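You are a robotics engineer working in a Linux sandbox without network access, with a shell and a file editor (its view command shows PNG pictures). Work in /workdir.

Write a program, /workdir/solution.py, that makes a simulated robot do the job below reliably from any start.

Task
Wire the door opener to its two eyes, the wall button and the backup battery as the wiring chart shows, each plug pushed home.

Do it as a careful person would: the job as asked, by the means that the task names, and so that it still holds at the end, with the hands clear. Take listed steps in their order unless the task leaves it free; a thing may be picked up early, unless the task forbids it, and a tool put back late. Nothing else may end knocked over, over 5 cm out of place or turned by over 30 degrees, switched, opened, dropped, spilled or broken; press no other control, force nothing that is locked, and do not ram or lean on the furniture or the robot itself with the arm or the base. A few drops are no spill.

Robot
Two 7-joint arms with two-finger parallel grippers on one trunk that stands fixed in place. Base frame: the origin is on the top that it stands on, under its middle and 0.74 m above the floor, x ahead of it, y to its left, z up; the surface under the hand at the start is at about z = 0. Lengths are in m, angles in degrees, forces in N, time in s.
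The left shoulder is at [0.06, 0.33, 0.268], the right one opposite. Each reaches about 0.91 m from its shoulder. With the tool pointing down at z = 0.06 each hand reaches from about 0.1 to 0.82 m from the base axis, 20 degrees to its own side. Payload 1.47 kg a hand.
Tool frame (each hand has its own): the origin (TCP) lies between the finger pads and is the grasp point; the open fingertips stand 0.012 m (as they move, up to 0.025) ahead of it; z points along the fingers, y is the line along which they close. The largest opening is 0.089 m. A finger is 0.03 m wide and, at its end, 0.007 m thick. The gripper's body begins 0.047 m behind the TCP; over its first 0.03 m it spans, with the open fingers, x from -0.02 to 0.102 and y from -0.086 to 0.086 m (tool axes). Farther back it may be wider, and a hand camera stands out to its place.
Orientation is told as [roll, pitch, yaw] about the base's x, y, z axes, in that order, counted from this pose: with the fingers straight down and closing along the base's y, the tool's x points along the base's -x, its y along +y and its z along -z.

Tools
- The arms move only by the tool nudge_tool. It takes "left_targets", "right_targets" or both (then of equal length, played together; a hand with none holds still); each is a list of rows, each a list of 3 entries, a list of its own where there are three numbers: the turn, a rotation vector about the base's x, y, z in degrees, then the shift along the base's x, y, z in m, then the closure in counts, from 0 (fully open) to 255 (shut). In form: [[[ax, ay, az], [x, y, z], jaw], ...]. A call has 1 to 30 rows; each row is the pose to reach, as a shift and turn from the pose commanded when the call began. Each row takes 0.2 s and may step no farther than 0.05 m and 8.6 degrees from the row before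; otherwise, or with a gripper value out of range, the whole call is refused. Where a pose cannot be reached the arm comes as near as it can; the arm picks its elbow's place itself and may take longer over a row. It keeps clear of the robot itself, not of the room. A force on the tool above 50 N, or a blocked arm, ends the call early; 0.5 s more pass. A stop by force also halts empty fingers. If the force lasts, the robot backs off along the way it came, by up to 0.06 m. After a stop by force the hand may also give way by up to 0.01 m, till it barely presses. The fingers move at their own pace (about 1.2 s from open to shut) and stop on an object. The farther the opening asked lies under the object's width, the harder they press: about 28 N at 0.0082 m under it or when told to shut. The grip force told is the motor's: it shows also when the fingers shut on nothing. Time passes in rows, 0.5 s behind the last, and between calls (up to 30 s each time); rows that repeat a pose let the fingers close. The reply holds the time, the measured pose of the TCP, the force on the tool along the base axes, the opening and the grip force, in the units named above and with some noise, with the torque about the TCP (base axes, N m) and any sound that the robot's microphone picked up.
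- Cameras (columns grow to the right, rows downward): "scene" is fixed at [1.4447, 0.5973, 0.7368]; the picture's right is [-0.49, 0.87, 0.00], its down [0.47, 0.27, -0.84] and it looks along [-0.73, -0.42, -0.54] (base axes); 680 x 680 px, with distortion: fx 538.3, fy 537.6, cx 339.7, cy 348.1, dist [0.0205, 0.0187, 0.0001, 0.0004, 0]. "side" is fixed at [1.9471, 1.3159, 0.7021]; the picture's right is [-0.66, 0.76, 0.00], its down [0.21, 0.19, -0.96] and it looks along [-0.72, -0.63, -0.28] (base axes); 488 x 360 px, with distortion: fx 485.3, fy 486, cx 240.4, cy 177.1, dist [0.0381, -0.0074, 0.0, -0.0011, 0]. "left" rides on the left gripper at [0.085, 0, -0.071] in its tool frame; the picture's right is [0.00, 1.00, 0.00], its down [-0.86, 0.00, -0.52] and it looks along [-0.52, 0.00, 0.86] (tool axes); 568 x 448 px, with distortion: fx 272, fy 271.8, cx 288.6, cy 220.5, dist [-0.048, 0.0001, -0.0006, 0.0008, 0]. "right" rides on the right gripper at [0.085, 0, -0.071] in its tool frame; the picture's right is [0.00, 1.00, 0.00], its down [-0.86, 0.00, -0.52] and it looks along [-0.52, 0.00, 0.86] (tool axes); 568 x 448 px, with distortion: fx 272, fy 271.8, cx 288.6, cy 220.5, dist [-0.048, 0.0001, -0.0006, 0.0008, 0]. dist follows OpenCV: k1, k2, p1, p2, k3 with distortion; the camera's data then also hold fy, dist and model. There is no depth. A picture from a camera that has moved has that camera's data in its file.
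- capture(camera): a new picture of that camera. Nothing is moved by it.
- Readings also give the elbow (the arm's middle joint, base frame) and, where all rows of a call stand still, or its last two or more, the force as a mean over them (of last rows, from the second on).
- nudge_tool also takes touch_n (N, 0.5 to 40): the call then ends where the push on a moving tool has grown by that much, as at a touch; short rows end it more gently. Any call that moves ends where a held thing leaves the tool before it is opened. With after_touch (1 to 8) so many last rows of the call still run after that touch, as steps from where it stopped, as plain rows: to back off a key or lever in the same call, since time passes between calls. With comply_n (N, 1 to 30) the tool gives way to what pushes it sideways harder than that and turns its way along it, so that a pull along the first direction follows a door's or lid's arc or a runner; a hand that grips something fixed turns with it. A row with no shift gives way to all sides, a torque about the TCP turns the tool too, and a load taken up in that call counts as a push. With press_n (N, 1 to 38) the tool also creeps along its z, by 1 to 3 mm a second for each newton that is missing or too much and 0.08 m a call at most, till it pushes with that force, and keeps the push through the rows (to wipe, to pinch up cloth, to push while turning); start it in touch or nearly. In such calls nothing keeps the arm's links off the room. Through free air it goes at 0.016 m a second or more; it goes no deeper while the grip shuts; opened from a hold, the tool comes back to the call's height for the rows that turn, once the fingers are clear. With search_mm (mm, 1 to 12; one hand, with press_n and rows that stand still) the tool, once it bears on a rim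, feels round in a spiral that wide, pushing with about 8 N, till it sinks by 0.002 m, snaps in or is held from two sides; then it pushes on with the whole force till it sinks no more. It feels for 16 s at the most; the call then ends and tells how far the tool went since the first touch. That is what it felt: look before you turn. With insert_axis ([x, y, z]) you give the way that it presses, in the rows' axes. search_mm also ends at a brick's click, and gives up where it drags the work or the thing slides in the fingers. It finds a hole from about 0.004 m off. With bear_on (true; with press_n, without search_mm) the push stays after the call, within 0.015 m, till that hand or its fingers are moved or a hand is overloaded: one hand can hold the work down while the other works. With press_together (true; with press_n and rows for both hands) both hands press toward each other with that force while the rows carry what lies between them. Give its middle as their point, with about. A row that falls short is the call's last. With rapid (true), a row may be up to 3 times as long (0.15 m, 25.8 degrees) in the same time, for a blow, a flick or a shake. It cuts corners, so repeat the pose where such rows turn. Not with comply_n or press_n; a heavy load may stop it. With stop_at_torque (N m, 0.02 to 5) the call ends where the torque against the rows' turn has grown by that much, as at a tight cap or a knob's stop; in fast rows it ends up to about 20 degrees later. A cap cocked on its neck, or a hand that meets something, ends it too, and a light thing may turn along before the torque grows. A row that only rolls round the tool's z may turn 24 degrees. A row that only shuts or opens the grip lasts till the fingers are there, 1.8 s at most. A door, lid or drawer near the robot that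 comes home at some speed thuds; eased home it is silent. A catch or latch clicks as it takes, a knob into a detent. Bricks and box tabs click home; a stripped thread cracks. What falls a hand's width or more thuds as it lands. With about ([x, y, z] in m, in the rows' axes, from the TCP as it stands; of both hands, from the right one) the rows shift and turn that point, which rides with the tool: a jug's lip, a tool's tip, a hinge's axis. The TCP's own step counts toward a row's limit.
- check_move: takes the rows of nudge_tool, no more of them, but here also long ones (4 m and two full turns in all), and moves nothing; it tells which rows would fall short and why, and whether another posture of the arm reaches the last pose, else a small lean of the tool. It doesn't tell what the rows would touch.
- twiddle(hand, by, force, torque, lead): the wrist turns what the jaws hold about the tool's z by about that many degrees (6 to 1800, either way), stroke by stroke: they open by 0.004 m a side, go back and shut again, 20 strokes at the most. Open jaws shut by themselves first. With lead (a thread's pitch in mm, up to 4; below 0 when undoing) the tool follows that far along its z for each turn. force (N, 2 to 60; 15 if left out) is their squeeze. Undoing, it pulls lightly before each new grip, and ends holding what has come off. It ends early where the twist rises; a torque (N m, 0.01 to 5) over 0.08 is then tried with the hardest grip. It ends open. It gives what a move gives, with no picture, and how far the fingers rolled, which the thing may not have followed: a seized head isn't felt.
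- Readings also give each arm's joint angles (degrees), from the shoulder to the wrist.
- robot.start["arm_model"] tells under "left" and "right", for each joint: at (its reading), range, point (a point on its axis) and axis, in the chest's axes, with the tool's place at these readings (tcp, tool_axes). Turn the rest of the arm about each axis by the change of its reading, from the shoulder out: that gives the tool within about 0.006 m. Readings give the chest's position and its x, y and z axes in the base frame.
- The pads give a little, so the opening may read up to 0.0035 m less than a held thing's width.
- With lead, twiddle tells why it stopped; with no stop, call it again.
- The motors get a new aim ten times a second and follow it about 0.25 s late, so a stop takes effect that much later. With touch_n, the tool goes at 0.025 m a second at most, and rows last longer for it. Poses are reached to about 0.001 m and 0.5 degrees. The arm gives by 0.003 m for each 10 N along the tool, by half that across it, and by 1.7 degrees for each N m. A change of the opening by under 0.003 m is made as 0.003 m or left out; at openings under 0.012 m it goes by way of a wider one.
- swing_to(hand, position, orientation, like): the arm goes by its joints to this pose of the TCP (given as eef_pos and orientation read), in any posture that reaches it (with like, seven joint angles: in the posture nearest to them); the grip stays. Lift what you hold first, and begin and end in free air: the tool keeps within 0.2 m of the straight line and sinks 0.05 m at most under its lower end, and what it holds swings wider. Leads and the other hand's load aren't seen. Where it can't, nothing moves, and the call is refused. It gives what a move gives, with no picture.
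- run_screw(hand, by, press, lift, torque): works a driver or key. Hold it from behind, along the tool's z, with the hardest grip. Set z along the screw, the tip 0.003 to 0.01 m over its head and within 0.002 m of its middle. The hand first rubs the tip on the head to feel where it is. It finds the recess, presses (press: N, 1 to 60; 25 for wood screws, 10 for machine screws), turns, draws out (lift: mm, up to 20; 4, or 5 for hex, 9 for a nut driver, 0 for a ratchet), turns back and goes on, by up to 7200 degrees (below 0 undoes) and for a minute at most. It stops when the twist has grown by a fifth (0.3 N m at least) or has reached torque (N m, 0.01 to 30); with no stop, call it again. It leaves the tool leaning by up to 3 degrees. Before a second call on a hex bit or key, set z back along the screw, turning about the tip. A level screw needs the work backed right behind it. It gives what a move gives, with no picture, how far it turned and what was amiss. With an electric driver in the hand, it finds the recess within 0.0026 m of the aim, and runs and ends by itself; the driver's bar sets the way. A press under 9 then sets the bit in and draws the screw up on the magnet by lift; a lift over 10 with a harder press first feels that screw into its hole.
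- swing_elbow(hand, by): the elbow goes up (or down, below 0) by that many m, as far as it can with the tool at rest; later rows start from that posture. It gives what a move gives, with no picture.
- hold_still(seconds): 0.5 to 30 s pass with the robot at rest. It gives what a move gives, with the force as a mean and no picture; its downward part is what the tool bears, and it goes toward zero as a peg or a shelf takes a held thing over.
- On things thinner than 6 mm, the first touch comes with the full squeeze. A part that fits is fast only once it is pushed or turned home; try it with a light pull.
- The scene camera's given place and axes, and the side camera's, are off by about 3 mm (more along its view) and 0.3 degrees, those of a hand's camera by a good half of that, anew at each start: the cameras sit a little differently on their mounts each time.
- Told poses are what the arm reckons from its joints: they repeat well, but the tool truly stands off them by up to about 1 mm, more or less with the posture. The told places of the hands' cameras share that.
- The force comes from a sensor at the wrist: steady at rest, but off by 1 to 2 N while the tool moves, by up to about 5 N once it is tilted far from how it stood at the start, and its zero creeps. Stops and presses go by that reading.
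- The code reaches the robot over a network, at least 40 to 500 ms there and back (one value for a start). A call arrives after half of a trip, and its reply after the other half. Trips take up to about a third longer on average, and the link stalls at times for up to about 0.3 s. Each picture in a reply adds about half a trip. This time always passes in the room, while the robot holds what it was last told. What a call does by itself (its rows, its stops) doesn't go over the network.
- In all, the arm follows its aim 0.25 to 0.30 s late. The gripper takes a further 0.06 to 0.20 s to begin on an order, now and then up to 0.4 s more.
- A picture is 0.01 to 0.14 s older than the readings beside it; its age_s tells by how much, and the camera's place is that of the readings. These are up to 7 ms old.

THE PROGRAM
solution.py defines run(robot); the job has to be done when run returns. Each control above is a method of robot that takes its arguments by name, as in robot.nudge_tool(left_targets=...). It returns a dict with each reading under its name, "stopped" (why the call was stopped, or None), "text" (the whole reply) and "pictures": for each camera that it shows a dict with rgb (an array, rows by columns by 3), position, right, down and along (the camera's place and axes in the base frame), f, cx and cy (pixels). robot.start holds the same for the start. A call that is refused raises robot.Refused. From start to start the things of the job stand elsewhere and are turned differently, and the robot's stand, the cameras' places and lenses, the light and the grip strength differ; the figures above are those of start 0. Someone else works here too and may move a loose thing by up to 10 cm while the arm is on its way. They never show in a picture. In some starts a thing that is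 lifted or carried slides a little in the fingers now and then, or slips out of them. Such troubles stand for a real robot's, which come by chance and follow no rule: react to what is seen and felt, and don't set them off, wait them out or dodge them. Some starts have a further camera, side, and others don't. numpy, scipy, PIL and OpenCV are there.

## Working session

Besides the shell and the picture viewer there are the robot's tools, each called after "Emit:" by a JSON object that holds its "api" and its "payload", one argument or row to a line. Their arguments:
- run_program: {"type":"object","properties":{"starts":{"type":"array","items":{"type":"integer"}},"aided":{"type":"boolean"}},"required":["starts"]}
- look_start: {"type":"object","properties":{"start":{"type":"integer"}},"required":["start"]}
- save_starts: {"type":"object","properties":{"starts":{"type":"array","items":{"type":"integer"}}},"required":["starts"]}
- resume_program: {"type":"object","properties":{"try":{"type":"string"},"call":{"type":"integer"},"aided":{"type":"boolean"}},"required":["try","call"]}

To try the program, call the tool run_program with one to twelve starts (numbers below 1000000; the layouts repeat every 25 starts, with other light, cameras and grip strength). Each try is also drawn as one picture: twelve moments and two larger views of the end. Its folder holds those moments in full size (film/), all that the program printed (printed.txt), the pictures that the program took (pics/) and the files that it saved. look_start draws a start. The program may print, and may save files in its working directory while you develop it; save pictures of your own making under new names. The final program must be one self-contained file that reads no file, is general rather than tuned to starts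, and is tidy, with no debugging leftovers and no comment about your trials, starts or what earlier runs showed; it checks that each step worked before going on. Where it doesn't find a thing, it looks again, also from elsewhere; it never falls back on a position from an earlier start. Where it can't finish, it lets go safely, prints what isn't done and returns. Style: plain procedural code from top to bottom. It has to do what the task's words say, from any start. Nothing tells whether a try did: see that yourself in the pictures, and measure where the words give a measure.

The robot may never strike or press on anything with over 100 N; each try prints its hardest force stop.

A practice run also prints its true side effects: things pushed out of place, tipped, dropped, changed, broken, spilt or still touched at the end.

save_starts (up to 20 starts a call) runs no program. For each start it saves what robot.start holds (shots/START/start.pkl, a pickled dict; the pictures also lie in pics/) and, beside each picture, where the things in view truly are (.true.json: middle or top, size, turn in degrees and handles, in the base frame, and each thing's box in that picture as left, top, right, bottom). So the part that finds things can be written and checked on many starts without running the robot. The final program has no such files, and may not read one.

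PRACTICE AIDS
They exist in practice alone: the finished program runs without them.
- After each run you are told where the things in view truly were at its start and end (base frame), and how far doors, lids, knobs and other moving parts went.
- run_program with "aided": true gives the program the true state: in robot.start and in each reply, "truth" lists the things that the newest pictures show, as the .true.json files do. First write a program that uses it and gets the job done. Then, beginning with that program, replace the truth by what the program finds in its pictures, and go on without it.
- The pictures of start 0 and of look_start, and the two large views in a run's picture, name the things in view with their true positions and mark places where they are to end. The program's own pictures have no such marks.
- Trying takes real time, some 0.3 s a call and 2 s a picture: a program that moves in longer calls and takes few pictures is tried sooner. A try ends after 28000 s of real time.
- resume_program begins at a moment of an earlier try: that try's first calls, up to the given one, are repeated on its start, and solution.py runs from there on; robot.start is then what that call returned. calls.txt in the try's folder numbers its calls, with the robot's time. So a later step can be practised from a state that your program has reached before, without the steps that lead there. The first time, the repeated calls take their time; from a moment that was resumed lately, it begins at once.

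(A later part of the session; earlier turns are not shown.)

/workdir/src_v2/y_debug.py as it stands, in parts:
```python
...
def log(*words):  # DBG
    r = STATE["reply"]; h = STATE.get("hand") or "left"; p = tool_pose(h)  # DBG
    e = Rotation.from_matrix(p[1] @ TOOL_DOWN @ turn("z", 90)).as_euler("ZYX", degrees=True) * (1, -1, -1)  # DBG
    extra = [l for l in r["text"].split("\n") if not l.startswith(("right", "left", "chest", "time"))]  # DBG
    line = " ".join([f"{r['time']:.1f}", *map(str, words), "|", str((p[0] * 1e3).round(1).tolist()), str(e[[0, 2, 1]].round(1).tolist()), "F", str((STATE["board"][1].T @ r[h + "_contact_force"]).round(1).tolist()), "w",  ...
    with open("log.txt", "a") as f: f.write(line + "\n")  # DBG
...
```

```bash
cd /workdir && for r in 018_start7 018_start13; do echo == $r; grep -n -i "stop\|overload\|above 50\|block" runs/$r/log.txt | grep -v "changed\|blocker" | cut -c1-420; done
```

```text
== 018_start7
649:566.2 nudge_tool {'left_targets': 9} | [63.4, 67.9, 84.1] [-1.7, 8.3, -0.1] F [0.0, -3.9, 1.7] w 0.0152 J [4, 30, 6, 102, 7, 48, 91] stops so far: 1, the hardest at 72 N stopped in row 5 (left hand): the force on the tool passed its limit at 72 N (the readings are from after the stop); the commanded pose is now the measured one
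650:568.0 nudge_tool {'left_targets': 1} | [69.5, 82.8, 87.7] [-0.2, 8.9, 0.2] F [-0.0, 0.2, -0.1] w 0.0253 J [2, 30, 5, 101, 8, 48, 90] stops so far: 1, the hardest at 72 N
651:568.8 nudge_tool {'left_targets': 1} | [63.7, 81.0, 114.2] [-1.2, 9.5, -0.5] F [0.2, -0.5, -3.8] w 0.0253 J [2, 27, 6, 101, 9, 52, 90] stops so far: 1, the hardest at 72 N
652:570.9 nudge_tool {'left_targets': 6} | [40.5, 123.8, 287.2] [-0.1, -8.2, 0.1] F [0.2, 0.1, -0.2] w 0.0253 J [8, 15, 1, 89, -8, 78, 100] stops so far: 1, the hardest at 72 N
654:572.8 nudge_tool {'left_targets': 5} | [180.3, 128.3, 282.5] [0.1, -7.1, 7.7] F [0.5, 0.2, -0.1] w 0.0253 J [7, 43, -1, 49, -8, 82, 98] stops so far: 1, the hardest at 72 N
657:575.1 nudge_tool {'left_targets': 5} | [186.8, 101.1, 125.0] [-10.1, -0.0, 0.1] F [-0.3, 0.2, -0.1] w 0.0299 J [5, 55, 4, 52, -3, 74, 87] stops so far: 1, the hardest at 72 N
659:576.4 nudge_tool {'left_targets': 2} | [248.6, 90.0, 122.0] [-10.1, -0.2, 13.7] F [0.4, 0.1, -0.1] w 0.0299 J [5, 58, 4, 50, -2, 58, 87] stops so far: 1, the hardest at 72 N
661:578.1 nudge_tool {'left_targets': 4} | [219.9, 97.0, 92.5] [-9.9, 15.5, 8.2] F [-0.0, 0.2, -0.1] w 0.0299 J [-4, 60, 12, 51, 7, 64, 77] stops so far: 1, the hardest at 72 N
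665:579.6 nudge_tool {'left_targets': 2} | [221.2, 89.6, 69.0] [-2.4, 19.1, 8.2] F [0.3, 0.2, 0.2] w 0.0332 J [-5, 60, 12, 56, 10, 57, 82] stops so far: 1, the hardest at 72 N
668:581.5 nudge_tool {'left_targets': 1, 'touch_n': 4} | [223.6, 79.9, 41.9] [-2.4, 18.7, 8.0] F [-0.0, 0.1, 0.2] w 0.0332 J [-3, 64, 12, 54, 10, 56, 82] stops so far: 1, the hardest at 72 N
671:584.7 nudge_tool {'left_targets': 1} | [224.7, 76.4, 31.8] [-2.4, 19.0, 7.6] F [0.1, 0.3, 0.0] w 0.0332 J [-3, 66, 12, 52, 10, 56, 82] stops so far: 1, the hardest at 72 N
672:586.2 nudge_tool {'left_targets': 1} | [225.6, 77.0, 32.7] [-2.4, 19.1, 7.8] F [0.1, 0.3, 2.0] w 0.0156 J [-3, 65, 12, 52, 10, 56, 82] stops so far: 1, the hardest at 72 N
673:587.7 nudge_tool {'left_targets': 4} | [270.8, 66.7, 99.3] [-0.1, 17.3, 19.8] F [0.3, -0.1, 0.0] w 0.0156 J [-1, 61, 10, 54, 10, 46, 84] stops so far: 1, the hardest at 72 N
675:588.8 nudge_tool {'left_targets': 1} | [270.8, 66.6, 99.4] [-0.1, 17.3, 19.8] F [0.3, 0.0, 0.2] w 0.024 J [-1, 61, 10, 54, 10, 46, 84] heard: thud stops so far: 1, the hardest at 72 N
676:590.2 nudge_tool {'left_targets': 1} | [270.8, 66.6, 99.3] [-0.1, 17.3, 19.8] F [0.4, 0.1, 0.2] w 0.0 J [-1, 61, 10, 54, 10, 46, 84] stops so far: 1, the hardest at 72 N
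679:591.7 nudge_tool {'left_targets': 1} | [270.8, 66.6, 99.3] [-0.1, 17.3, 19.8] F [0.3, -0.1, 0.1] w 0.0249 J [-1, 61, 10, 54, 10, 46, 84] stops so far: 1, the hardest at 72 N
680:593.3 nudge_tool {'left_targets': 1} | [258.9, 76.5, 129.2] [-0.0, 17.3, 19.9] F [0.5, 0.3, 0.1] w 0.0249 J [-2, 55, 11, 60, 11, 46, 83] stops so far: 1, the hardest at 72 N
683:597.8 nudge_tool {'left_targets': 14} | [-209.5, 49.6, 203.4] [-0.1, 0.2, -0.0] F [0.2, -0.1, -0.1] w 0.0889 J [6, -29, 16, 148, 9, 61, 105] stops so far: 1, the hardest at 72 N
687:599.9 nudge_tool {'left_targets': 6} | [1.5, 48.4, 201.8] [-0.1, -0.0, -0.0] F [-0.1, -0.1, 0.0] w 0.0889 J [1, 12, 15, 108, -3, 61, 106] stops so far: 1, the hardest at 72 N
693:602.3 nudge_tool {'left_targets': 6} | [194.4, 52.8, 200.9] [0.0, 1.4, 5.9] F [0.0, 0.0, 0.1] w 0.0889 J [5, 50, 10, 49, -8, 75, 103] stops so far: 1, the hardest at 72 N
697:604.6 nudge_tool {'left_targets': 6} | [39.8, 124.2, 284.8] [0.1, -8.0, 0.2] F [0.4, 0.0, 0.4] w 0.0253 J [2, 14, 8, 90, -10, 77, 102] stops so far: 1, the hardest at 72 N
699:606.5 nudge_tool {'left_targets': 5} | [181.6, 127.3, 282.9] [0.2, -7.2, 7.7] F [0.6, 0.0, 0.2] w 0.0253 J [4, 44, 5, 48, -12, 83, 99] stops so far: 1, the hardest at 72 N
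702:609.1 nudge_tool {'left_targets': 7} | [19.7, 162.9, 126.2] [-40.2, -0.2, 0.3] F [-0.0, 0.1, 0.0] w 0.0299 J [-14, 18, 16, 113, -6, 50, 55] stops so far: 1, the hardest at 72 N
704:610.5 nudge_tool {'left_targets': 3} | [89.5, 105.0, 125.5] [-39.8, -0.2, -0.3] F [0.4, -0.4, 0.5] w 0.0299 J [-6, 31, 16, 92, -10, 58, 63] stops so far: 1, the hardest at 72 N
706:612.2 nudge_tool {'left_targets': 4} | [55.3, 133.8, 93.5] [-39.8, 16.1, 0.2] F [-0.3, -0.2, 0.0] w 0.0299 J [-16, 35, 19, 92, 2, 64, 50] stops so far: 1, the hardest at 72 N
710:614.5 nudge_tool {'left_targets': 2} | [50.2, 120.8, 67.5] [-43.3, 8.5, -0.0] F [-0.1, 0.2, 0.5] w 0.0253 J [-12, 33, 18, 100, -4, 54, 52] stops so far: 1, the hardest at 72 N
713:616.3 nudge_tool {'left_targets': 1, 'touch_n': 4} | [45.5, 116.6, 39.8] [-42.9, 8.6, -0.1] F [0.1, -0.4, 0.3] w 0.0253 J [-12, 35, 19, 102, -6, 50, 54] stops so far: 1, the hardest at 72 N
716:619.4 nudge_tool {'left_targets': 1} | [45.0, 116.5, 29.8] [-43.1, 8.5, 0.2] F [0.2, -0.7, 1.1] w 0.0253 J [-12, 36, 19, 102, -6, 48, 54] stops so far: 1, the hardest at 72 N
717:620.6 nudge_tool {'left_targets': 1} | [45.3, 116.8, 30.6] [-43.1, 8.5, 0.3] F [0.7, -0.8, 1.7] w 0.0152 J [-12, 36, 19, 102, -6, 48, 54] stops so far: 1, the hardest at 72 N
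718:623.3 nudge_tool {'left_targets': 10} | [27.0, 65.9, 67.4] [-0.1, 18.9, -0.4] F [-0.4, -0.6, -0.2] w 0.0152 J [-11, 27, 18, 113, 16, 42, 83] stops so far: 1, the hardest at 72 N
721:624.4 nudge_tool {'left_targets': 1} | [27.8, 49.1, 68.4] [-0.1, 19.1, 0.3] F [-0.1, -0.2, -0.2] w 0.0152 J [-9, 27, 19, 113, 17, 40, 84] stops so far: 1, the hardest at 72 N
722:625.2 nudge_tool {'left_targets': 1} | [26.6, 44.5, 68.2] [-0.1, 19.1, 0.3] F [-0.2, -0.0, 0.1] w 0.0152 J [-9, 27, 19, 113, 17, 40, 85] stops so far: 1, the hardest at 72 N
723:626.0 nudge_tool {'left_targets': 1} | [27.6, 42.9, 68.3] [-0.1, 18.9, -0.4] F [-0.2, -0.2, -0.1] w 0.0152 J [-8, 27, 18, 112, 16, 41, 85] stops so far: 1, the hardest at 72 N
727:629.1 nudge_tool {'left_targets': 1} | [27.3, 37.3, 67.6] [0.5, 18.9, 0.1] F [3.2, 1.4, -2.2] w 0.0152 J [-8, 27, 18, 113, 16, 40, 86] stops so far: 1, the hardest at 72 N
728:630.0 nudge_tool {'left_targets': 1} | [27.5, 37.3, 67.7] [0.0, 18.8, 0.4] F [3.3, 3.1, -2.5] w 0.0152 J [-8, 27, 18, 113, 16, 39, 86] stops so far: 1, the hardest at 72 N
729:630.8 nudge_tool {'left_targets': 1} | [27.7, 37.4, 67.4] [0.1, 19.3, -0.2] F [2.4, 6.0, -1.8] w 0.0152 J [-8, 28, 19, 112, 17, 40, 86] stops so far: 1, the hardest at 72 N
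730:631.6 nudge_tool {'left_targets': 1} | [27.6, 37.0, 67.8] [0.2, 18.7, -0.2] F [1.4, 8.4, -1.1] w 0.0152 J [-8, 27, 18, 112, 16, 40, 86] stops so far: 1, the hardest at 72 N
731:632.4 nudge_tool {'left_targets': 1} | [28.0, 34.1, 67.6] [-0.2, 18.6, 0.2] F [1.9, 6.5, -2.0] w 0.0152 J [-7, 27, 18, 112, 16, 40, 86] stops so far: 1, the hardest at 72 N
732:633.2 nudge_tool {'left_targets': 1} | [27.6, 34.1, 67.3] [0.1, 19.1, 0.5] F [4.4, 7.3, -3.1] w 0.0152 J [-8, 27, 19, 113, 17, 39, 86] stops so far: 1, the hardest at 72 N
733:634.0 nudge_tool {'left_targets': 1} | [28.0, 33.7, 67.5] [-0.2, 18.9, -0.3] F [2.5, 9.4, -1.9] w 0.0152 J [-7, 28, 18, 112, 16, 40, 86] stops so far: 1, the hardest at 72 N
734:634.9 nudge_tool {'left_targets': 1} | [27.7, 33.5, 67.6] [0.3, 19.1, -0.2] F [1.6, 11.5, -2.2] w 0.0152 J [-8, 28, 18, 112, 16, 40, 86] stops so far: 1, the hardest at 72 N
735:635.7 nudge_tool {'left_targets': 1} | [27.8, 33.1, 67.7] [0.3, 18.9, -0.3] F [1.0, 14.2, -1.2] w 0.0152 J [-7, 28, 18, 112, 16, 40, 87] stops so far: 1, the hardest at 72 N
736:636.5 nudge_tool {'left_targets': 1} | [27.8, 33.0, 67.9] [-0.2, 18.8, 0.4] F [2.9, 14.3, -1.8] w 0.0152 J [-7, 27, 18, 112, 16, 40, 86] stops so far: 1, the hardest at 72 N
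737:637.3 nudge_tool {'left_targets': 1} | [27.9, 33.0, 67.9] [-0.1, 18.9, 0.1] F [1.4, 17.3, -1.3] w 0.0152 J [-7, 27, 18, 112, 16, 40, 86] stops so far: 1, the hardest at 72 N
738:638.1 nudge_tool {'left_targets': 1} | [27.8, 32.9, 67.9] [0.1, 18.9, 0.0] F [3.2, 19.1, -1.9] w 0.0152 J [-7, 27, 18, 112, 16, 40, 86] stops so far: 1, the hardest at 72 N
739:639.0 nudge_tool {'left_targets': 1} | [27.7, 32.9, 67.9] [0.3, 18.9, -0.1] F [1.8, 22.0, -0.9] w 0.0152 J [-7, 27, 18, 112, 16, 40, 86] stops so far: 1, the hardest at 72 N
741:639.8 nudge_tool {'left_targets': 1} | [27.3, 32.8, 67.9] [0.5, 18.9, 0.4] F [4.0, -1.0, -1.3] w 0.0152 J [-7, 27, 18, 113, 17, 39, 86] stops so far: 1, the hardest at 72 N
742:641.4 nudge_tool {'left_targets': 5} | [26.1, 50.8, 68.6] [0.2, 18.9, -0.0] F [-0.1, -0.4, -0.1] w 0.0152 J [-9, 27, 18, 113, 17, 40, 84] stops so far: 1, the hardest at 72 N
745:642.5 nudge_tool {'left_targets': 1} | [29.5, 48.6, 68.2] [0.3, 18.9, -0.0] F [-0.2, -0.2, -0.1] w 0.0152 J [-8, 27, 18, 112, 17, 41, 84] stops so far: 1, the hardest at 72 N
746:643.3 nudge_tool {'left_targets': 1} | [28.7, 45.0, 68.1] [-0.2, 19.4, 0.2] F [-0.4, 0.1, -0.1] w 0.0152 J [-9, 27, 18, 112, 17, 40, 84] stops so far: 1, the hardest at 72 N
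747:644.9 nudge_tool {'left_targets': 1} | [28.9, 42.9, 69.0] [-0.2, 19.0, -0.1] F [0.1, 0.0, -0.1] w 0.0152 J [-8, 27, 18, 112, 17, 41, 85] stops so far: 1, the hardest at 72 N
751:647.8 nudge_tool {'left_targets': 1} | [28.1, 37.8, 67.8] [0.0, 19.1, -0.0] F [-3.8, 2.6, -0.2] w 0.0152 J [-8, 27, 18, 112, 17, 40, 85] stops so far: 1, the hardest at 72 N
752:648.6 nudge_tool {'left_targets': 1} | [28.0, 37.7, 67.9] [0.1, 18.9, 0.0] F [-4.2, 5.4, -0.6] w 0.0152 J [-7, 27, 18, 112, 17, 40, 86] stops so far: 1, the hardest at 72 N
753:649.4 nudge_tool {'left_targets': 1} | [28.0, 37.7, 68.0] [0.1, 18.8, -0.0] F [-3.7, 6.9, -0.8] w 0.0152 J [-7, 27, 18, 112, 17, 40, 86] stops so far: 1, the hardest at 72 N
754:650.2 nudge_tool {'left_targets': 1} | [28.3, 37.3, 68.1] [-0.3, 18.7, -0.2] F [-4.0, 8.8, -0.6] w 0.0152 J [-7, 27, 18, 112, 16, 40, 86] stops so far: 1, the hardest at 72 N
755:651.0 nudge_tool {'left_targets': 1} | [28.2, 34.3, 67.7] [-0.2, 19.1, -0.1] F [-4.7, 7.5, -1.1] w 0.0152 J [-7, 28, 18, 112, 17, 40, 85] stops so far: 1, the hardest at 72 N
756:651.9 nudge_tool {'left_targets': 1} | [27.7, 33.7, 67.9] [0.3, 18.8, 0.1] F [-4.6, 9.0, -1.5] w 0.0152 J [-7, 27, 18, 112, 17, 40, 86] stops so far: 1, the hardest at 72 N
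757:652.7 nudge_tool {'left_targets': 1} | [28.0, 33.8, 67.8] [-0.1, 18.9, 0.1] F [-4.9, 10.6, -1.9] w 0.0152 J [-7, 27, 18, 112, 17, 40, 86] stops so far: 1, the hardest at 72 N
758:653.5 nudge_tool {'left_targets': 1} | [27.9, 33.4, 67.9] [0.1, 19.0, -0.1] F [-6.4, 13.4, -1.1] w 0.0152 J [-7, 27, 18, 112, 17, 40, 86] stops so far: 1, the hardest at 72 N
759:654.3 nudge_tool {'left_targets': 1} | [27.8, 33.0, 67.9] [0.2, 19.0, -0.0] F [-6.2, 14.6, -0.9] w 0.0152 J [-7, 27, 18, 112, 17, 40, 86] stops so far: 1, the hardest at 72 N
760:655.1 nudge_tool {'left_targets': 1} | [28.1, 32.8, 67.9] [0.2, 18.9, -0.1] F [-5.7, 16.5, -0.9] w 0.0152 J [-7, 27, 18, 112, 17, 40, 86] stops so far: 1, the hardest at 72 N
761:655.9 nudge_tool {'left_targets': 1} | [28.1, 32.5, 67.9] [0.2, 18.8, -0.1] F [-5.7, 17.9, -0.7] w 0.0152 J [-6, 27, 18, 112, 17, 40, 86] stops so far: 1, the hardest at 72 N
762:656.8 nudge_tool {'left_targets': 1} | [28.1, 32.5, 67.9] [-0.1, 18.9, 0.1] F [-5.0, 19.1, -1.5] w 0.0152 J [-7, 27, 18, 112, 17, 40, 86] stops so far: 1, the hardest at 72 N
763:657.6 nudge_tool {'left_targets': 1} | [28.1, 32.1, 68.0] [0.1, 18.8, 0.2] F [-4.3, 20.5, -2.9] w 0.0152 J [-6, 27, 18, 112, 17, 40, 86] stops so far: 1, the hardest at 72 N
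765:658.4 nudge_tool {'left_targets': 1} | [28.1, 32.1, 68.0] [-0.1, 18.8, 0.2] F [-1.5, 0.1, -1.8] w 0.0152 J [-7, 27, 18, 112, 17, 40, 86] stops so far: 1, the hardest at 72 N
766:660.0 nudge_tool {'left_targets': 5} | [29.5, 51.9, 69.3] [-0.1, 18.8, 0.4] F [-0.1, -0.2, -0.2] w 0.0152 J [-8, 27, 17, 112, 17, 40, 84] stops so far: 1, the hardest at 72 N
768:661.8 nudge_tool {'left_targets': 5} | [3.0, 83.8, 58.9] [20.0, 19.1, -0.0] F [0.2, -0.1, -0.2] w 0.0152 J [-9, 20, 15, 125, 25, 29, 94] stops so far: 1, the hardest at 72 N
769:663.3 nudge_tool {'left_targets': 1, 'touch_n': 4} | [6.8, 76.9, 36.5] [20.0, 19.1, -0.0] F [0.1, 0.0, -0.1] w 0.0152 J [-8, 24, 15, 124, 25, 26, 93] stops so far: 1, the hardest at 72 N
772:666.0 nudge_tool {'left_targets': 1} | [6.8, 75.2, 29.5] [20.0, 19.1, -0.1] F [-0.0, 0.2, 0.0] w 0.0152 J [-8, 25, 15, 124, 26, 25, 93] stops so far: 1, the hardest at 72 N
773:667.2 nudge_tool {'left_targets': 1} | [6.8, 75.2, 29.5] [20.0, 19.1, -0.1] F [0.1, 0.3, 0.0] w 0.0249 J [-8, 25, 15, 124, 26, 25, 93] stops so far: 1, the hardest at 72 N
774:668.2 nudge_tool {'left_targets': 1} | [2.5, 86.1, 63.1] [20.0, 19.1, -0.0] F [0.0, 0.0, -0.3] w 0.0249 J [-8, 20, 15, 125, 25, 30, 93] stops so far: 1, the hardest at 72 N
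775:670.4 nudge_tool {'left_targets': 8} | [40.4, 124.4, 284.2] [0.1, -8.2, -0.0] F [0.1, 0.0, -0.5] w 0.0249 J [1, 15, 9, 89, -11, 78, 102] stops so far: 1, the hardest at 72 N
777:672.2 nudge_tool {'left_targets': 5} | [180.8, 127.1, 281.3] [0.2, -7.2, 7.7] F [0.4, 0.2, -0.4] w 0.0249 J [4, 43, 7, 48, -13, 82, 100] stops so far: 1, the hardest at 72 N
780:675.0 nudge_tool {'left_targets': 8} | [-36.3, 88.7, 125.9] [-0.1, 0.1, 0.3] F [0.1, 0.1, -0.2] w 0.0299 J [-2, 9, 13, 124, -3, 47, 102] stops so far: 1, the hardest at 72 N
782:676.4 nudge_tool {'left_targets': 3} | [54.2, 87.0, 124.6] [0.0, 0.1, -0.2] F [0.5, -0.1, -0.1] w 0.0299 J [-1, 25, 11, 102, -6, 54, 102] stops so far: 1, the hardest at 72 N
784:677.9 nudge_tool {'left_targets': 4} | [8.9, 88.1, 93.8] [0.1, 15.7, -0.1] F [0.2, 0.3, 0.1] w 0.0299 J [-12, 20, 17, 117, 14, 44, 84] stops so far: 1, the hardest at 72 N
788:679.5 nudge_tool {'left_targets': 3} | [8.8, 83.3, 66.3] [5.2, 19.1, 0.1] F [-0.0, 0.2, 0.1] w 0.0249 J [-15, 23, 20, 119, 18, 37, 84] stops so far: 1, the hardest at 72 N
791:681.4 nudge_tool {'left_targets': 1, 'touch_n': 4} | [9.1, 73.9, 39.4] [5.2, 19.1, 0.1] F [-0.1, -0.1, -0.1] w 0.0249 J [-13, 27, 20, 120, 18, 33, 84] stops so far: 1, the hardest at 72 N
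794:684.3 nudge_tool {'left_targets': 1} | [8.9, 70.7, 29.7] [5.3, 19.1, 0.2] F [0.1, 0.0, 0.0] w 0.0249 J [-12, 28, 20, 120, 18, 32, 84] stops so far: 1, the hardest at 72 N
795:685.5 nudge_tool {'left_targets': 1} | [9.9, 70.4, 29.6] [5.3, 18.6, -0.1] F [-0.1, 0.1, 0.0] w 0.0167 J [-12, 28, 19, 119, 18, 32, 85] stops so far: 1, the hardest at 72 N
796:687.1 nudge_tool {'left_targets': 5} | [26.8, 66.7, 72.3] [-0.2, 18.7, -0.0] F [0.0, -0.2, -0.1] w 0.0167 J [-12, 26, 19, 113, 16, 42, 83] stops so far: 1, the hardest at 72 N
800:689.3 nudge_tool {'left_targets': 6} | [120.5, 86.7, 63.9] [-0.2, 18.7, 0.1] F [0.1, 0.1, 0.2] w 0.0167 J [-9, 42, 15, 87, 11, 52, 85] stops so far: 1, the hardest at 72 N
801:690.9 nudge_tool {'left_targets': 1, 'touch_n': 4} | [120.1, 79.0, 39.9] [0.4, 18.7, -0.1] F [0.2, 0.0, -0.1] w 0.0167 J [-8, 45, 14, 87, 12, 49, 85] stops so far: 1, the hardest at 72 N
< truncated lines 85-423 >
...touch_n': 4} | [-204.6, 53.0, 41.5] [15.5, 33.0, -8.5] F [-0.3, -0.3, -0.2] w 0.0396 J [39, 48, 26, 84, -11, 86, 3] stops so far: 5, the hardest at 62 N
831:708.1 nudge_tool {'right_targets': 1} | [-205.0, 46.9, 32.8] [15.5, 32.9, -8.0] F [-0.3, -0.6, 0.3] w 0.0396 J [39, 47, 25, 86, -11, 84, 4] stops so far: 5, the hardest at 62 N
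832:709.5 nudge_tool {'right_targets': 1} | [-204.5, 47.6, 33.3] [16.0, 32.9, -8.0] F [1.3, 1.1, 1.1] w 0.0156 J [39, 47, 25, 86, -11, 84, 3] stops so far: 5, the hardest at 62 N
834:711.3 nudge_tool {'right_targets': 9} | [-203.6, 46.6, 39.3] [16.4, 32.7, -9.0] F [0.1, 2.5, -4.7] w 0.0156 J [38, 47, 26, 86, -10, 84, 2] stops so far: 6, the hardest at 62 N stopped in row 3 (right hand): the force on the tool passed its limit at 62 N (the readings are from after the stop); the commanded pose is now the measured one
835:713.3 nudge_tool {'right_targets': 1} | [-203.5, 47.1, 38.5] [16.5, 32.7, -9.0] F [-1.1, -0.1, 0.1] w 0.0248 J [38, 47, 26, 86, -11, 84, 2] stops so far: 6, the hardest at 62 N
836:714.2 nudge_tool {'right_targets': 1} | [-203.5, 67.6, 68.6] [16.5, 32.7, -8.5] F [-0.9, -0.9, 0.2] w 0.0252 J [40, 48, 26, 78, -11, 91, 2] stops so far: 6, the hardest at 62 N
837:716.8 nudge_tool {'right_targets': 9} | [-40.1, 124.4, 285.2] [-0.1, -8.0, -0.6] F [-0.8, -0.1, 0.0] w 0.0252 J [20, 7, 22, 102, -2, 64, -3] stops so far: 6, the hardest at 62 N
839:718.9 nudge_tool {'right_targets': 6} | [-220.9, 124.3, 285.4] [0.1, -8.1, -0.1] F [-0.9, 0.2, 0.2] w 0.0252 J [33, 11, 30, 97, -9, 65, 21] stops so far: 6, the hardest at 62 N
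842:721.0 nudge_tool {'right_targets': 6} | [-249.1, 55.9, 124.6] [-0.0, 0.1, -0.0] F [-0.3, -0.3, 0.5] w 0.03 J [36, 16, 31, 118, -10, 49, 28] stops so far: 6, the hardest at 62 N
844:722.4 nudge_tool {'right_targets': 3} | [-159.9, 55.8, 124.4] [-0.0, 0.1, -0.2] F [-0.1, -0.1, 0.2] w 0.03 J [28, 11, 28, 123, -7, 48, 15] stops so far: 6, the hardest at 62 N
846:724.0 nudge_tool {'right_targets': 4} | [-205.1, 57.7, 93.4] [-0.1, 15.6, -0.1] F [-0.1, -0.3, 0.2] w 0.03 J [34, 28, 28, 105, -9, 66, 21] stops so far: 6, the hardest at 62 N
850:727.1 nudge_tool {'right_targets': 7} | [-208.3, 65.5, 65.1] [20.3, 32.8, -8.4] F [-0.1, -0.2, 0.4] w 0.0392 J [39, 49, 28, 78, -14, 92, 1] stops so far: 6, the hardest at 62 N
853:729.0 nudge_tool {'right_targets': 1, 'touch_n': 4} | [-206.9, 49.8, 41.9] [20.1, 33.1, -7.8] F [-0.4, -0.5, 0.2] w 0.0392 J [39, 48, 28, 84, -14, 87, 2] stops so far: 6, the hardest at 62 N
856:732.2 nudge_tool {'right_targets': 1} | [-205.9, 44.3, 32.7] [20.1, 33.1, -7.8] F [-0.5, -0.8, -0.2] w 0.0392 J [38, 48, 28, 86, -14, 85, 2] stops so far: 6, the hardest at 62 N
857:733.6 nudge_tool {'right_targets': 1} | [-205.6, 45.1, 33.3] [20.1, 33.1, -7.8] F [0.6, 1.3, 2.1] w 0.0156 J [38, 48, 28, 85, -14, 85, 2] stops so far: 6, the hardest at 62 N
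859:735.2 nudge_tool {'right_targets': 11} | [-204.7, 44.1, 38.2] [20.6, 32.9, -9.0] F [0.2, 2.6, -4.7] w 0.0152 J [38, 47, 28, 86, -14, 85, 1] stops so far: 7, the hardest at 63 N stopped in row 3 (right hand): the force on the tool passed its limit at 63 N (the readings are from after the stop); the commanded pose is now the measured one
860:737.2 nudge_tool {'right_targets': 1} | [-205.2, 44.5, 37.1] [20.7, 33.0, -9.1] F [-0.7, -0.6, -0.4] w 0.0248 J [38, 48, 28, 86, -14, 86, 1] stops so far: 7, the hardest at 63 N
861:738.1 nudge_tool {'right_targets': 1} | [-207.4, 65.3, 67.5] [20.1, 32.8, -8.7] F [-0.2, -0.2, -0.2] w 0.0252 J [39, 49, 28, 78, -13, 92, 1] stops so far: 7, the hardest at 63 N
862:740.7 nudge_tool {'right_targets': 10} | [-39.4, 123.8, 284.8] [0.1, -7.9, 0.2] F [-0.6, -0.1, 0.1] w 0.0252 J [17, 7, 25, 102, -3, 64, -2] stops so far: 7, the hardest at 63 N
864:742.8 nudge_tool {'right_targets': 6} | [-220.8, 124.3, 284.4] [0.1, -7.9, 0.3] F [0.1, -0.4, 0.3] w 0.0252 J [32, 12, 33, 97, -10, 66, 21] stops so far: 7, the hardest at 63 N
867:745.0 nudge_tool {'right_targets': 6} | [-249.9, 55.1, 124.3] [-0.1, -0.2, -0.4] F [-0.1, -0.2, 0.0] w 0.03 J [34, 16, 33, 118, -11, 49, 28] stops so far: 7, the hardest at 63 N
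869:746.4 nudge_tool {'right_targets': 3} | [-162.0, 56.6, 125.5] [-0.0, -0.2, -0.5] F [-0.5, -0.2, 0.3] w 0.03 J [26, 11, 30, 123, -7, 47, 15] stops so far: 7, the hardest at 63 N
871:748.1 nudge_tool {'right_targets': 4} | [-205.7, 57.3, 92.4] [-0.3, 16.1, -0.1] F [0.6, -0.8, -0.4] w 0.03 J [33, 29, 30, 104, -10, 66, 22] stops so far: 7, the hardest at 63 N
875:751.1 nudge_tool {'right_targets': 7} | [-212.3, 65.4, 66.5] [19.6, 32.9, -7.9] F [-0.1, -0.4, 0.0] w 0.0392 J [39, 49, 30, 77, -15, 92, 3] stops so far: 7, the hardest at 63 N
878:753.1 nudge_tool {'right_targets': 1, 'touch_n': 4} | [-209.1, 49.3, 41.2] [19.6, 32.9, -7.8] F [-0.1, -0.4, -0.1] w 0.0392 J [38, 48, 29, 84, -15, 87, 3] stops so far: 7, the hardest at 63 N
881:756.2 nudge_tool {'right_targets': 1} | [-209.0, 45.1, 33.1] [19.1, 33.0, -8.3] F [-0.3, -0.3, 0.2] w 0.0392 J [37, 49, 29, 85, -15, 85, 3] stops so far: 7, the hardest at 63 N
882:757.9 nudge_tool {'right_targets': 1} | [-208.8, 45.5, 33.3] [19.0, 32.9, -8.3] F [1.3, 1.8, 0.8] w 0.0156 J [37, 49, 29, 85, -15, 85, 3] stops so far: 7, the hardest at 63 N
884:759.6 nudge_tool {'right_targets': 11} | [-207.6, 45.2, 40.2] [19.5, 32.4, -9.6] F [0.4, 1.3, -4.7] w 0.0152 J [36, 48, 30, 86, -14, 85, 2] stops so far: 8, the hardest at 63 N stopped in row 3 (right hand): the force on the tool passed its limit at 61 N (the readings are from after the stop); the commanded pose is now the measured one
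885:760.8 nudge_tool {'right_targets': 1} | [-207.8, 46.3, 40.9] [19.5, 32.2, -9.0] F [-0.9, -0.2, 0.0] w 0.0248 J [36, 47, 30, 86, -14, 85, 2] stops so far: 8, the hardest at 63 N
886:761.7 nudge_tool {'right_targets': 1} | [-209.7, 64.3, 69.3] [19.5, 32.4, -9.1] F [-0.1, -0.7, -0.1] w 0.0248 J [38, 48, 30, 79, -14, 91, 2] stops so far: 8, the hardest at 63 N
887:764.1 nudge_tool {'right_targets': 9} | [-209.8, 49.3, 201.2] [-0.1, -0.2, -0.1] F [-0.1, -0.5, 0.0] w 0.0888 J [28, 5, 33, 116, -3, 59, 18] stops so far: 8, the hardest at 63 N
891:766.4 nudge_tool {'right_targets': 7} | [0.5, 48.5, 202.1] [-0.0, -0.2, -0.2] F [-0.4, -0.2, 0.2] w 0.0888 J [15, 2, 21, 119, -1, 59, -9] stops so far: 8, the hardest at 63 N
897:769.5 nudge_tool {'right_targets': 6} | [208.9, 48.3, 201.5] [0.1, 0.0, -0.1] F [-0.4, -0.1, 0.1] w 0.0888 J [3, 16, 11, 101, -3, 63, -29] stops so far: 8, the hardest at 63 N
901:772.8 nudge_tool {'right_targets': 8} | [-39.4, 124.0, 284.3] [-0.0, -7.5, -0.2] F [-0.3, -0.3, 0.1] w 0.0252 J [19, 7, 23, 102, -2, 64, -2] stops so far: 8, the hardest at 63 N
903:774.8 nudge_tool {'right_targets': 6} | [-219.8, 124.2, 284.6] [0.1, -8.2, -0.1] F [-0.3, -0.3, 0.2] w 0.0252 J [33, 11, 31, 98, -9, 65, 21] stops so far: 8, the hardest at 63 N
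906:777.1 nudge_tool {'right_targets': 6} | [-254.0, 55.5, 125.1] [0.1, -0.2, 0.1] F [-0.0, -0.3, 0.0] w 0.03 J [36, 16, 31, 118, -11, 49, 28] stops so far: 8, the hardest at 63 N
908:778.5 nudge_tool {'right_targets': 3} | [-165.1, 55.9, 124.5] [0.1, -0.1, -0.2] F [-0.1, -0.4, -0.1] w 0.03 J [28, 11, 29, 123, -7, 47, 16] stops so far: 8, the hardest at 63 N
910:780.1 nudge_tool {'right_targets': 4} | [-210.0, 57.5, 93.3] [-0.2, 15.8, -0.0] F [-0.3, 0.1, 0.2] w 0.03 J [34, 28, 28, 104, -9, 66, 22] stops so far: 8, the hardest at 63 N
914:783.2 nudge_tool {'right_targets': 7} | [-221.5, 63.6, 61.7] [17.6, 33.0, -0.3] F [-0.1, -0.4, 0.3] w 0.0372 J [44, 49, 27, 78, -17, 91, 10] stops so far: 8, the hardest at 63 N
917:785.1 nudge_tool {'right_targets': 1, 'touch_n': 4} | [-216.2, 48.8, 38.8] [17.3, 32.8, 0.2] F [-0.4, -0.1, 0.0] w 0.0372 J [42, 48, 26, 84, -17, 86, 11] stops so far: 8, the hardest at 63 N
920:788.2 nudge_tool {'right_targets': 1} | [-215.4, 44.4, 30.0] [17.7, 33.0, -0.3] F [-0.3, -0.3, -0.2] w 0.0372 J [42, 48, 26, 86, -17, 85, 10] stops so far: 8, the hardest at 63 N
921:789.6 nudge_tool {'right_targets': 1} | [-215.6, 45.0, 30.7] [17.7, 33.0, -0.3] F [-0.1, 1.2, 1.7] w 0.016 J [42, 48, 26, 85, -17, 85, 10] stops so far: 8, the hardest at 63 N
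923:792.2 nudge_tool {'right_targets': 9} | [-271.1, 102.6, 61.0] [-0.0, 33.0, 0.2] F [1.2, -0.8, 0.5] w 0.0152 J [49, 60, 24, 57, -9, 97, 24] stops so far: 8, the hardest at 63 N
924:793.8 nudge_tool {'right_targets': 1, 'touch_n': 4} | [-272.1, 88.5, 38.8] [-0.0, 33.2, 0.2] F [0.6, -0.4, -0.5] w 0.0152 J [48, 58, 25, 65, -9, 92, 24] stops so far: 8, the hardest at 63 N
927:796.2 nudge_tool {'right_targets': 1} | [-272.7, 86.9, 35.3] [-0.0, 33.2, 0.2] F [0.6, -0.2, 0.1] w 0.0152 J [48, 58, 24, 65, -9, 91, 24] stops so far: 8, the hardest at 63 N
928:797.4 nudge_tool {'right_targets': 1} | [-272.7, 86.8, 35.1] [-0.0, 33.5, -0.3] F [-0.3, -0.1, -0.1] w 0.0248 J [48, 58, 25, 65, -9, 92, 24] stops so far: 8, the hardest at 63 N
929:798.4 nudge_tool {'right_targets': 1} | [-272.3, 106.1, 64.6] [0.0, 33.5, -0.2] F [-0.3, -0.6, 0.0] w 0.0248 J [50, 61, 24, 54, -9, 99, 24] stops so far: 8, the hardest at 63 N
930:801.2 nudge_tool {'right_targets': 11} | [-40.8, 123.7, 284.4] [-0.0, -7.9, -0.0] F [0.1, -0.4, 0.3] w 0.0248 J [20, 7, 22, 102, -2, 64, -2] stops so far: 8, the hardest at 63 N
932:803.2 nudge_tool {'right_targets': 6} | [-219.4, 124.4, 285.3] [-0.3, -8.3, -0.1] F [0.1, -0.4, 0.3] w 0.0248 J [33, 11, 30, 98, -9, 65, 21] stops so far: 8, the hardest at 63 N
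935:805.6 nudge_tool {'right_targets': 6} | [-300.1, 118.3, 124.9] [-29.9, -0.1, -0.1] F [0.1, 0.1, 0.3] w 0.03 J [46, 29, 25, 98, -15, 56, 62] stops so far: 8, the hardest at 63 N
937:807.0 nudge_tool {'right_targets': 3} | [-222.7, 70.8, 125.1] [-29.7, -0.2, -0.3] F [-0.2, 0.1, -0.1] w 0.03 J [37, 16, 26, 117, -9, 49, 53] stops so far: 8, the hardest at 63 N
939:808.6 nudge_tool {'right_targets': 4} | [-261.3, 95.7, 93.8] [-30.0, 15.9, 0.1] F [0.1, -0.4, 0.3] w 0.03 J [38, 34, 27, 96, -4, 64, 50] stops so far: 8, the hardest at 63 N
943:810.2 nudge_tool {'right_targets': 3} | [-263.2, 91.9, 69.2] [-48.7, 19.0, 7.5] F [-0.4, -0.3, 0.1] w 0.0328 J [41, 38, 23, 93, 0, 66, 66] stops so far: 8, the hardest at 63 N
946:812.1 nudge_tool {'right_targets': 1, 'touch_n': 4} | [-266.6, 82.0, 42.3] [-48.6, 19.1, 8.0] F [-0.1, -0.2, 0.2] w 0.0328 J [42, 40, 23, 95, 0, 63, 67] stops so far: 8, the hardest at 63 N
949:815.3 nudge_tool {'right_targets': 1} | [-268.0, 80.1, 32.2] [-48.1, 19.0, 7.9] F [-0.3, -0.1, 0.0] w 0.0328 J [42, 40, 22, 96, -1, 61, 66] stops so far: 8, the hardest at 63 N
950:816.7 nudge_tool {'right_targets': 1} | [-267.9, 80.4, 32.4] [-48.2, 19.0, 7.9] F [-0.4, 0.1, 0.3] w 0.0152 J [42, 40, 23, 96, -1, 61, 66] stops so far: 8, the hardest at 63 N
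951:819.5 nudge_tool {'right_targets': 10} | [-280.5, 67.6, 74.2] [0.0, 20.6, 0.2] F [-0.3, 0.0, -0.1] w 0.0152 J [42, 40, 30, 90, -11, 73, 29] stops so far: 8, the hardest at 63 N
954:820.5 nudge_tool {'right_targets': 1} | [-279.9, 49.9, 74.9] [-0.1, 20.3, -0.1] F [-0.1, -0.2, -0.2] w 0.0152 J [40, 37, 31, 96, -10, 71, 29] stops so far: 8, the hardest at 63 N
955:821.4 nudge_tool {'right_targets': 1} | [-279.6, 47.4, 74.8] [-0.0, 21.0, -0.2] F [-0.5, 0.4, -0.2] w 0.0152 J [40, 37, 31, 96, -10, 71, 29] stops so far: 8, the hardest at 63 N
956:822.2 nudge_tool {'right_targets': 1} | [-280.8, 45.1, 74.3] [0.4, 20.2, 0.1] F [-0.1, -0.1, -0.1] w 0.0152 J [40, 36, 31, 97, -10, 70, 29] stops so far: 8, the hardest at 63 N
960:825.5 nudge_tool {'right_targets': 1} | [-279.1, 37.1, 74.8] [-0.0, 20.7, -0.2] F [2.8, 1.3, -0.6] w 0.0152 J [40, 35, 31, 99, -9, 70, 29] stops so far: 8, the hardest at 63 N
961:826.3 nudge_tool {'right_targets': 1} | [-279.3, 36.9, 75.0] [0.0, 20.4, 0.2] F [1.3, 5.2, -2.2] w 0.0152 J [40, 35, 31, 99, -10, 70, 29] stops so far: 8, the hardest at 63 N
962:827.1 nudge_tool {'right_targets': 1} | [-279.2, 36.9, 75.1] [-0.1, 20.3, 0.2] F [1.4, 7.4, -1.3] w 0.0152 J [40, 34, 31, 100, -10, 69, 29] stops so far: 8, the hardest at 63 N
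963:827.9 nudge_tool {'right_targets': 1} | [-279.4, 34.1, 74.7] [0.5, 20.7, -0.2] F [2.9, 5.6, 0.8] w 0.0152 J [40, 34, 31, 100, -9, 69, 28] stops so far: 8, the hardest at 63 N
964:828.7 nudge_tool {'right_targets': 1} | [-279.1, 33.8, 74.7] [-0.1, 20.7, -0.2] F [3.1, 7.2, 0.9] w 0.0152 J [40, 34, 31, 100, -9, 69, 29] stops so far: 8, the hardest at 63 N
965:829.5 nudge_tool {'right_targets': 1} | [-279.3, 32.8, 75.2] [-0.2, 20.1, 0.3] F [2.4, 9.8, -0.8] w 0.0152 J [40, 34, 31, 101, -9, 69, 29] stops so far: 8, the hardest at 63 N
966:830.4 nudge_tool {'right_targets': 1} | [-279.4, 32.6, 75.3] [-0.1, 20.5, -0.4] F [2.4, 12.2, 0.0] w 0.0152 J [39, 34, 31, 101, -9, 69, 29] stops so far: 8, the hardest at 63 N
967:831.2 nudge_tool {'right_targets': 1} | [-279.4, 32.3, 75.5] [-0.3, 20.5, 0.2] F [2.4, 14.0, -0.7] w 0.0152 J [40, 34, 31, 101, -9, 69, 29] stops so far: 8, the hardest at 63 N
968:832.0 nudge_tool {'right_targets': 1} | [-279.6, 31.7, 75.8] [-0.1, 20.2, -0.0] F [1.4, 17.0, 0.7] w 0.0152 J [40, 34, 31, 101, -9, 69, 29] stops so far: 8, the hardest at 63 N
969:832.8 nudge_tool {'right_targets': 1} | [-279.6, 31.6, 75.6] [0.0, 20.8, -0.1] F [2.1, 18.8, 1.8] w 0.0152 J [40, 34, 31, 100, -9, 69, 29] stops so far: 8, the hardest at 63 N
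970:833.6 nudge_tool {'right_targets': 1} | [-279.4, 31.1, 76.0] [0.0, 20.2, -0.1] F [0.7, 20.2, 0.9] w 0.0152 J [40, 33, 31, 101, -9, 69, 29] stops so far: 8, the hardest at 63 N
971:834.5 nudge_tool {'right_targets': 1} | [-279.4, 31.0, 75.9] [0.0, 20.5, -0.1] F [1.4, 20.9, 2.7] w 0.0152 J [40, 34, 31, 101, -9, 69, 29] stops so far: 8, the hardest at 63 N
972:835.3 nudge_tool {'right_targets': 1} | [-280.0, 26.8, 74.0] [0.1, 21.1, 0.2] F [2.7, 17.0, 3.5] w 0.0152 J [40, 34, 31, 101, -9, 69, 29] heard: snap stops so far: 8, the hardest at 63 N
974:836.1 nudge_tool {'right_targets': 1} | [-279.9, 26.8, 73.7] [0.2, 21.6, 0.2] F [3.1, -1.7, 1.3] w 0.0152 J [40, 34, 31, 101, -9, 70, 29] stops so far: 8, the hardest at 63 N
975:837.5 nudge_tool {'right_targets': 1} | [-280.0, 26.9, 73.7] [0.3, 21.6, 0.2] F [-0.3, -0.3, -0.1] w 0.0248 J [40, 34, 31, 101, -9, 70, 29] stops so far: 8, the hardest at 63 N
976:838.4 nudge_tool {'right_targets': 1} | [-281.8, 40.1, 106.2] [0.3, 21.5, 0.1] F [-0.4, -0.4, -0.4] w 0.0248 J [40, 34, 32, 96, -8, 75, 28] stops so far: 8, the hardest at 63 N
979:840.0 nudge_tool {'right_targets': 4} | [-209.3, 48.5, 201.1] [0.1, -0.3, -0.0] F [0.3, 0.1, 0.2] w 0.0884 J [29, 5, 33, 117, -3, 59, 18] stops so far: 8, the hardest at 63 N
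983:842.9 nudge_tool {'right_targets': 6} | [-1.2, 47.7, 201.5] [0.1, 0.1, -0.2] F [-0.7, -0.3, -0.3] w 0.0884 J [16, 2, 20, 119, -1, 59, -9] stops so far: 8, the hardest at 63 N
989:845.4 nudge_tool {'right_targets': 7} | [210.6, 48.6, 201.5] [0.1, 0.1, -0.3] F [-0.1, -0.1, 0.0] w 0.0884 J [4, 17, 11, 100, -3, 63, -30] stops so far: 8, the hardest at 63 N
993:848.6 nudge_tool {'right_targets': 7} | [1.4, 123.6, 284.3] [-0.3, -8.3, -0.2] F [-0.0, -0.1, -0.1] w 0.0252 J [17, 7, 20, 101, -2, 64, -7] stops so far: 8, the hardest at 63 N
```

```bash
cd /workdir && cat > lg <<'E'
#!/bin/bash
grep -v "# view" /workdir/runs/$1/log.txt | sed "s/ J \[[^]]*\]//; s/nudge_tool//; s/stops so far: [0-9]*, the hardest at [0-9]* N//; s/the force on the tool changed.*/touch/; s/(the readings are.*//; s/'\(left\|right\)_targets'/n/; s/np.float64//g; s/(\(right\|left\) hand)//" | cut -c1-200
E
./lg 018_start7 | awk '/FAULT drop orange opener/{f=1} f' | grep -n "#\|stopped" | grep -v "touch$\|# aim\|# bears\|# again\|# stands" | cut -c1-190 | head -80
```

```text
1:   # FAULT drop orange opener SENDER 6 8
4:   # FAULT lies [([227.3, 66.4, 8.0], -179.0, 90), ([80.3, 51.6, 11.0], 179.0, 74)]
10:   # plugs orange [0.2258, 0.052, 0.0075, 1.8408, 0.0, 0.0] [0.0777, 0.035, 0.0075, -0.7761, 0.0, -0.0]
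14:   # study orange [0.0787, 0.0365, 0.0075, -0.0807, 0.0002, -0.0001] [0.079, 0.0393, 0.0082, 0.566, 14.019, -4.2336] False
15:   # grasp 1029 ((5.9), False, [0.0, 19.0, 0.0, 0.0, 0.025], 0, 388)
20:   # touch -2.1422
23:   # spot [0.032, 0.05, 0.0075, 0.0, 0.0, 0.0] [0.0384]
24:566.2  {n: 9} | [63.4, 67.9, 84.1] [-1.7, 8.3, -0.1] F [0.0, -3.9, 1.7] w 0.0152  stopped in row 5 : the force on the tool passed its limit at 72 N 
29:   # plugs orange [0.2232, 0.0509, 0.0075, -13.7914, -0.0, 0.0] [0.0262, 0.0998, 0.0075, -42.6631, 0.0, -0.0]
33:   # study orange [0.224, 0.0518, 0.0075, -14.4825, -0.0, 0.0001] [0.2239, 0.0517, 0.0083, -15.0283, -4.0635, 3.62] True
34:   # grasp 600 ((2.6), np.True_, [12.0, 19.0, 8.0, 0.0, 0.033], 0, 0)
39:   # touch -0.0994
43:   # FAULT drop orange sender eye 4 5
46:   # FAULT lies [([287.4, 35.7, 8.0], -175.0, 90), ([38.0, 112.4, 10.0], 136.0, 77)]
63:   # plugs orange [0.2866, 0.0218, 0.0075, 5.8362, -0.0, 0.0] [0.0261, 0.1007, 0.0075, -43.2056, 0.0, -0.0]
67:   # study orange [0.0274, 0.1018, 0.0075, -45.5739, 0.0002, 0.0] [0.0289, 0.1031, 0.0081, -43.1146, 10.494, -3.1897] False
68:   # grasp 769 ((5.4), True, [0.0, 19.0, 0.0, 0.003, 0.025], 3, 182)
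73:   # touch 0.6227
77:   # held 2.9904 -0.0269 0.0152 ('true-told', [1.1, -1.4, -0.9], 178.0, 94)
97:   # pressed [1.9829, 22.2108, -0.8] [0.745, 7.9646, -0.1737] False
100:   # held 2.4759 0.9154 0.0152 ('true-told', [0.4, -1.7, -0.9], 180.0, 93)
120:   # pressed [-4.408, 20.477, -2.8] [-0.8502, 7.0667, -0.2737] False
123:   # spot [0.016, 0.05, 0.0075, 20.0, 0.0, 0.0] [0.0373]
127:   # touch 2.8263
133:   # plugs orange [0.0106, 0.0441, 0.0075, 6.7152, 0.0, -0.0001] [0.2909, 0.0224, 0.0075, 44.8744, 0.0, -0.0]
137:   # study orange [0.0117, 0.0453, 0.0075, 5.1954, 0.0001, -0.0002] [0.012, 0.0464, 0.009, 6.3282, -0.9498, -15.4739] True
138:   # grasp 513 ((0.0), np.True_, [0.0, 19.0, 0.0, 0.0, 0.025], 0, 0)
143:   # touch 0.7513
147:   # held 2.2949 1.699 0.0167 ('true-told', [1.1, 1.0, 1.0], -180.0, 88)
148:   # spot [0.12, 0.05, 0.0075, 0.0, 0.0, 0.0] [0.0383]
152:   # touch 0.1995
158:   # plugs orange [0.125, 0.0515, 0.0075, 36.9151, 0.0001, -0.0001] [0.2934, 0.0104, 0.0075, 54.6912, 0.0, 0.0]
162:   # study orange [0.2945, 0.0107, 0.0075, 55.1492, -0.0001, -0.0] [0.295, 0.0099, 0.0087, 56.1153, -6.8115, -3.7577] True
163:   # grasp 171 None
203:744.9  {n: 1} | [81.7, 52.1, 65.6] [0.1, 18.6, 0.1] F [-1.0, 2.5, 0.4] w 0.0079  stopped in row 1 : the arm was blocked; the commanded pose is now the measured one
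204:745.6  {n: 1} | [81.4, 53.9, 65.2] [0.0, 18.8, -0.0] F [0.2, -0.1, 0.4] w 0.018  stopped in row 1 : the held thing left the tool; the commanded pose is now the measured one
217:   # plugs orange [0.1251, 0.0513, 0.0075, 40.1083, 0.0001, -0.0001]
221:   # study orange [0.1258, 0.0509, 0.0075, 37.7703, 0.0002, -0.0] [0.1245, 0.053, 0.0089, 38.6713, 9.1067, -3.6792] False
222:   # grasp 481 ((1.0), np.True_, [-12.0, 19.0, 0.0, 0.0, 0.031], 0, 0)
227:   # touch -1.2943
231:   # held -0.6783 -1.4197 0.0152 ('true-told', [1.0, -0.4, -0.9], 180.0, 89)
239:   # held -0.6285 -1.2215 0.0152 ('true-told', [0.4, -0.4, -1.3], 180.0, 89)
247:   # held -0.5897 -1.0094 0.0152 ('true-told', [0.6, -0.6, -1.2], 179.0, 89)
255:   # held -0.5508 -1.3094 0.0152 ('true-told', [0.8, -0.3, -1.0], -180.0, 89)
276:   # pressed [3.5045, 18.1187, -2.0] [0.4862, 1.451, -0.2439] True
283:   # plugs orange [0.2911, 0.0122, 0.0075, 41.254, 0.0, 0.0]
287:   # study orange [0.291, 0.0118, 0.0075, 41.2218, -0.0, 0.0] [0.2908, 0.0119, 0.009, 41.2171, -4.0748, -0.4395] True
288:   # grasp 149 None
291:   # plugs orange [0.2903, 0.0121, 0.0075, 42.2398, 0.0, 0.0]
295:   # study orange [0.2908, 0.0119, 0.0075, 40.8386, -0.0001, -0.0] [0.2907, 0.012, 0.0093, 40.8426, -5.9645, -0.1271] True
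296:   # grasp 145 None
299:   # plugs orange [0.2907, 0.0118, 0.0075, 41.6348, 0.0, 0.0]
303:   # study orange [0.2912, 0.0118, 0.0075, 41.5837, 0.0, 0.0] [0.2907, 0.0123, 0.0099, 41.3336, -4.8611, -0.4766] True
304:   # grasp 168 None
318:   # plugs orange [0.2901, 0.0127, 0.0075, 41.7511, -0.0, -0.0]
322:   # study orange [0.2908, 0.0125, 0.0075, 41.6146, -0.0001, -0.0] [0.291, 0.0122, 0.008, 41.7064, -4.7183, -0.2915] True
323:   # grasp 140 None
326:   # plugs orange [0.2896, 0.0132, 0.0075, 42.1645, 0.0, -0.0]
330:   # study orange [0.2903, 0.013, 0.0075, 40.7361, -0.0, 0.0] [0.2904, 0.013, 0.0085, 41.015, -3.8102, 0.6518] True
331:   # grasp 148 ((12.9), False, [-24.0, 33.0, 8.0, 0.003, 0.039], 0, 0)
336:   # touch -1.1762
339:   # spot [0.144, 0.05, 0.0075, 0.0, 0.0, 0.0] [0.0402]
340:886.5  {n: 8} | [273.0, 40.5, 72.8] [16.6, 33.3, 7.9] F [0.5, 0.1, 0.0] w 0.0  stopped in row 3 : the held thing left the tool; the commanded pose is now the measured one
345:   # plugs orange [0.2944, 0.0166, 0.0075, 41.6225, 0.0, -0.0]
349:   # study orange [0.2947, 0.0167, 0.0075, 40.9949, -0.0001, -0.0] [0.2949, 0.0164, 0.0077, 41.1766, -4.4289, 0.0387] True
350:   # grasp 137 ((11.3), False, [-24.0, 19.0, 15.0, 0.0, 0.041], 0, 0)
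355:   # touch -1.792
373:   # plugs orange [0.3003, 0.0141, 0.0075, 42.4045, 0.0, 0.0]
377:   # study orange [0.3002, 0.0149, 0.0075, 41.9554, -0.0001, -0.0] [0.3003, 0.0148, 0.0082, 42.1468, -3.4725, -0.0289] True
378:   # grasp 141 ((14.7), False, [-24.0, 33.0, 15.0, 0.003, 0.041], 0, 0)
383:   # touch -1.4375
385:939.1  {n: 1} | [282.2, 40.3, 36.6] [17.8, 33.0, 14.9] F [0.1, 0.4, 1.4] w 0.0  stopped in row 1 : the held thing left the tool; the commanded pose is now the measured one
390:   # plugs orange [0.3083, 0.0157, 0.0075, 45.4144, 0.0, -0.0]
394:   # study orange [0.3085, 0.0162, 0.0075, 44.8501, -0.0, -0.0] [0.3086, 0.016, 0.0079, 44.8379, -2.2107, -0.6292] True
395:   # grasp 138 ((18.0), False, [-24.0, 26.0, 15.0, 0.003, 0.041], 0, 0)
400:   # touch -1.6207
402:   # spot [0.144, 0.05, 0.0075, 0.0, 0.0, 0.0] [0.0402]
403:962.3  {n: 8} | [283.8, 40.1, 72.9] [20.0, 26.3, 14.3] F [0.8, 0.3, -0.2] w 0.0  stopped in row 3 : the held thing left the tool; the commanded pose is now the measured one
408:   # plugs orange [0.315, 0.0178, 0.0075, 49.3363, 0.0, -0.0]
412:   # study orange [0.3156, 0.0191, 0.0075, 50.4197, -0.0001, -0.0001] [0.3158, 0.0188, 0.0084, 50.6307, -4.8656, -5.2174] True
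```

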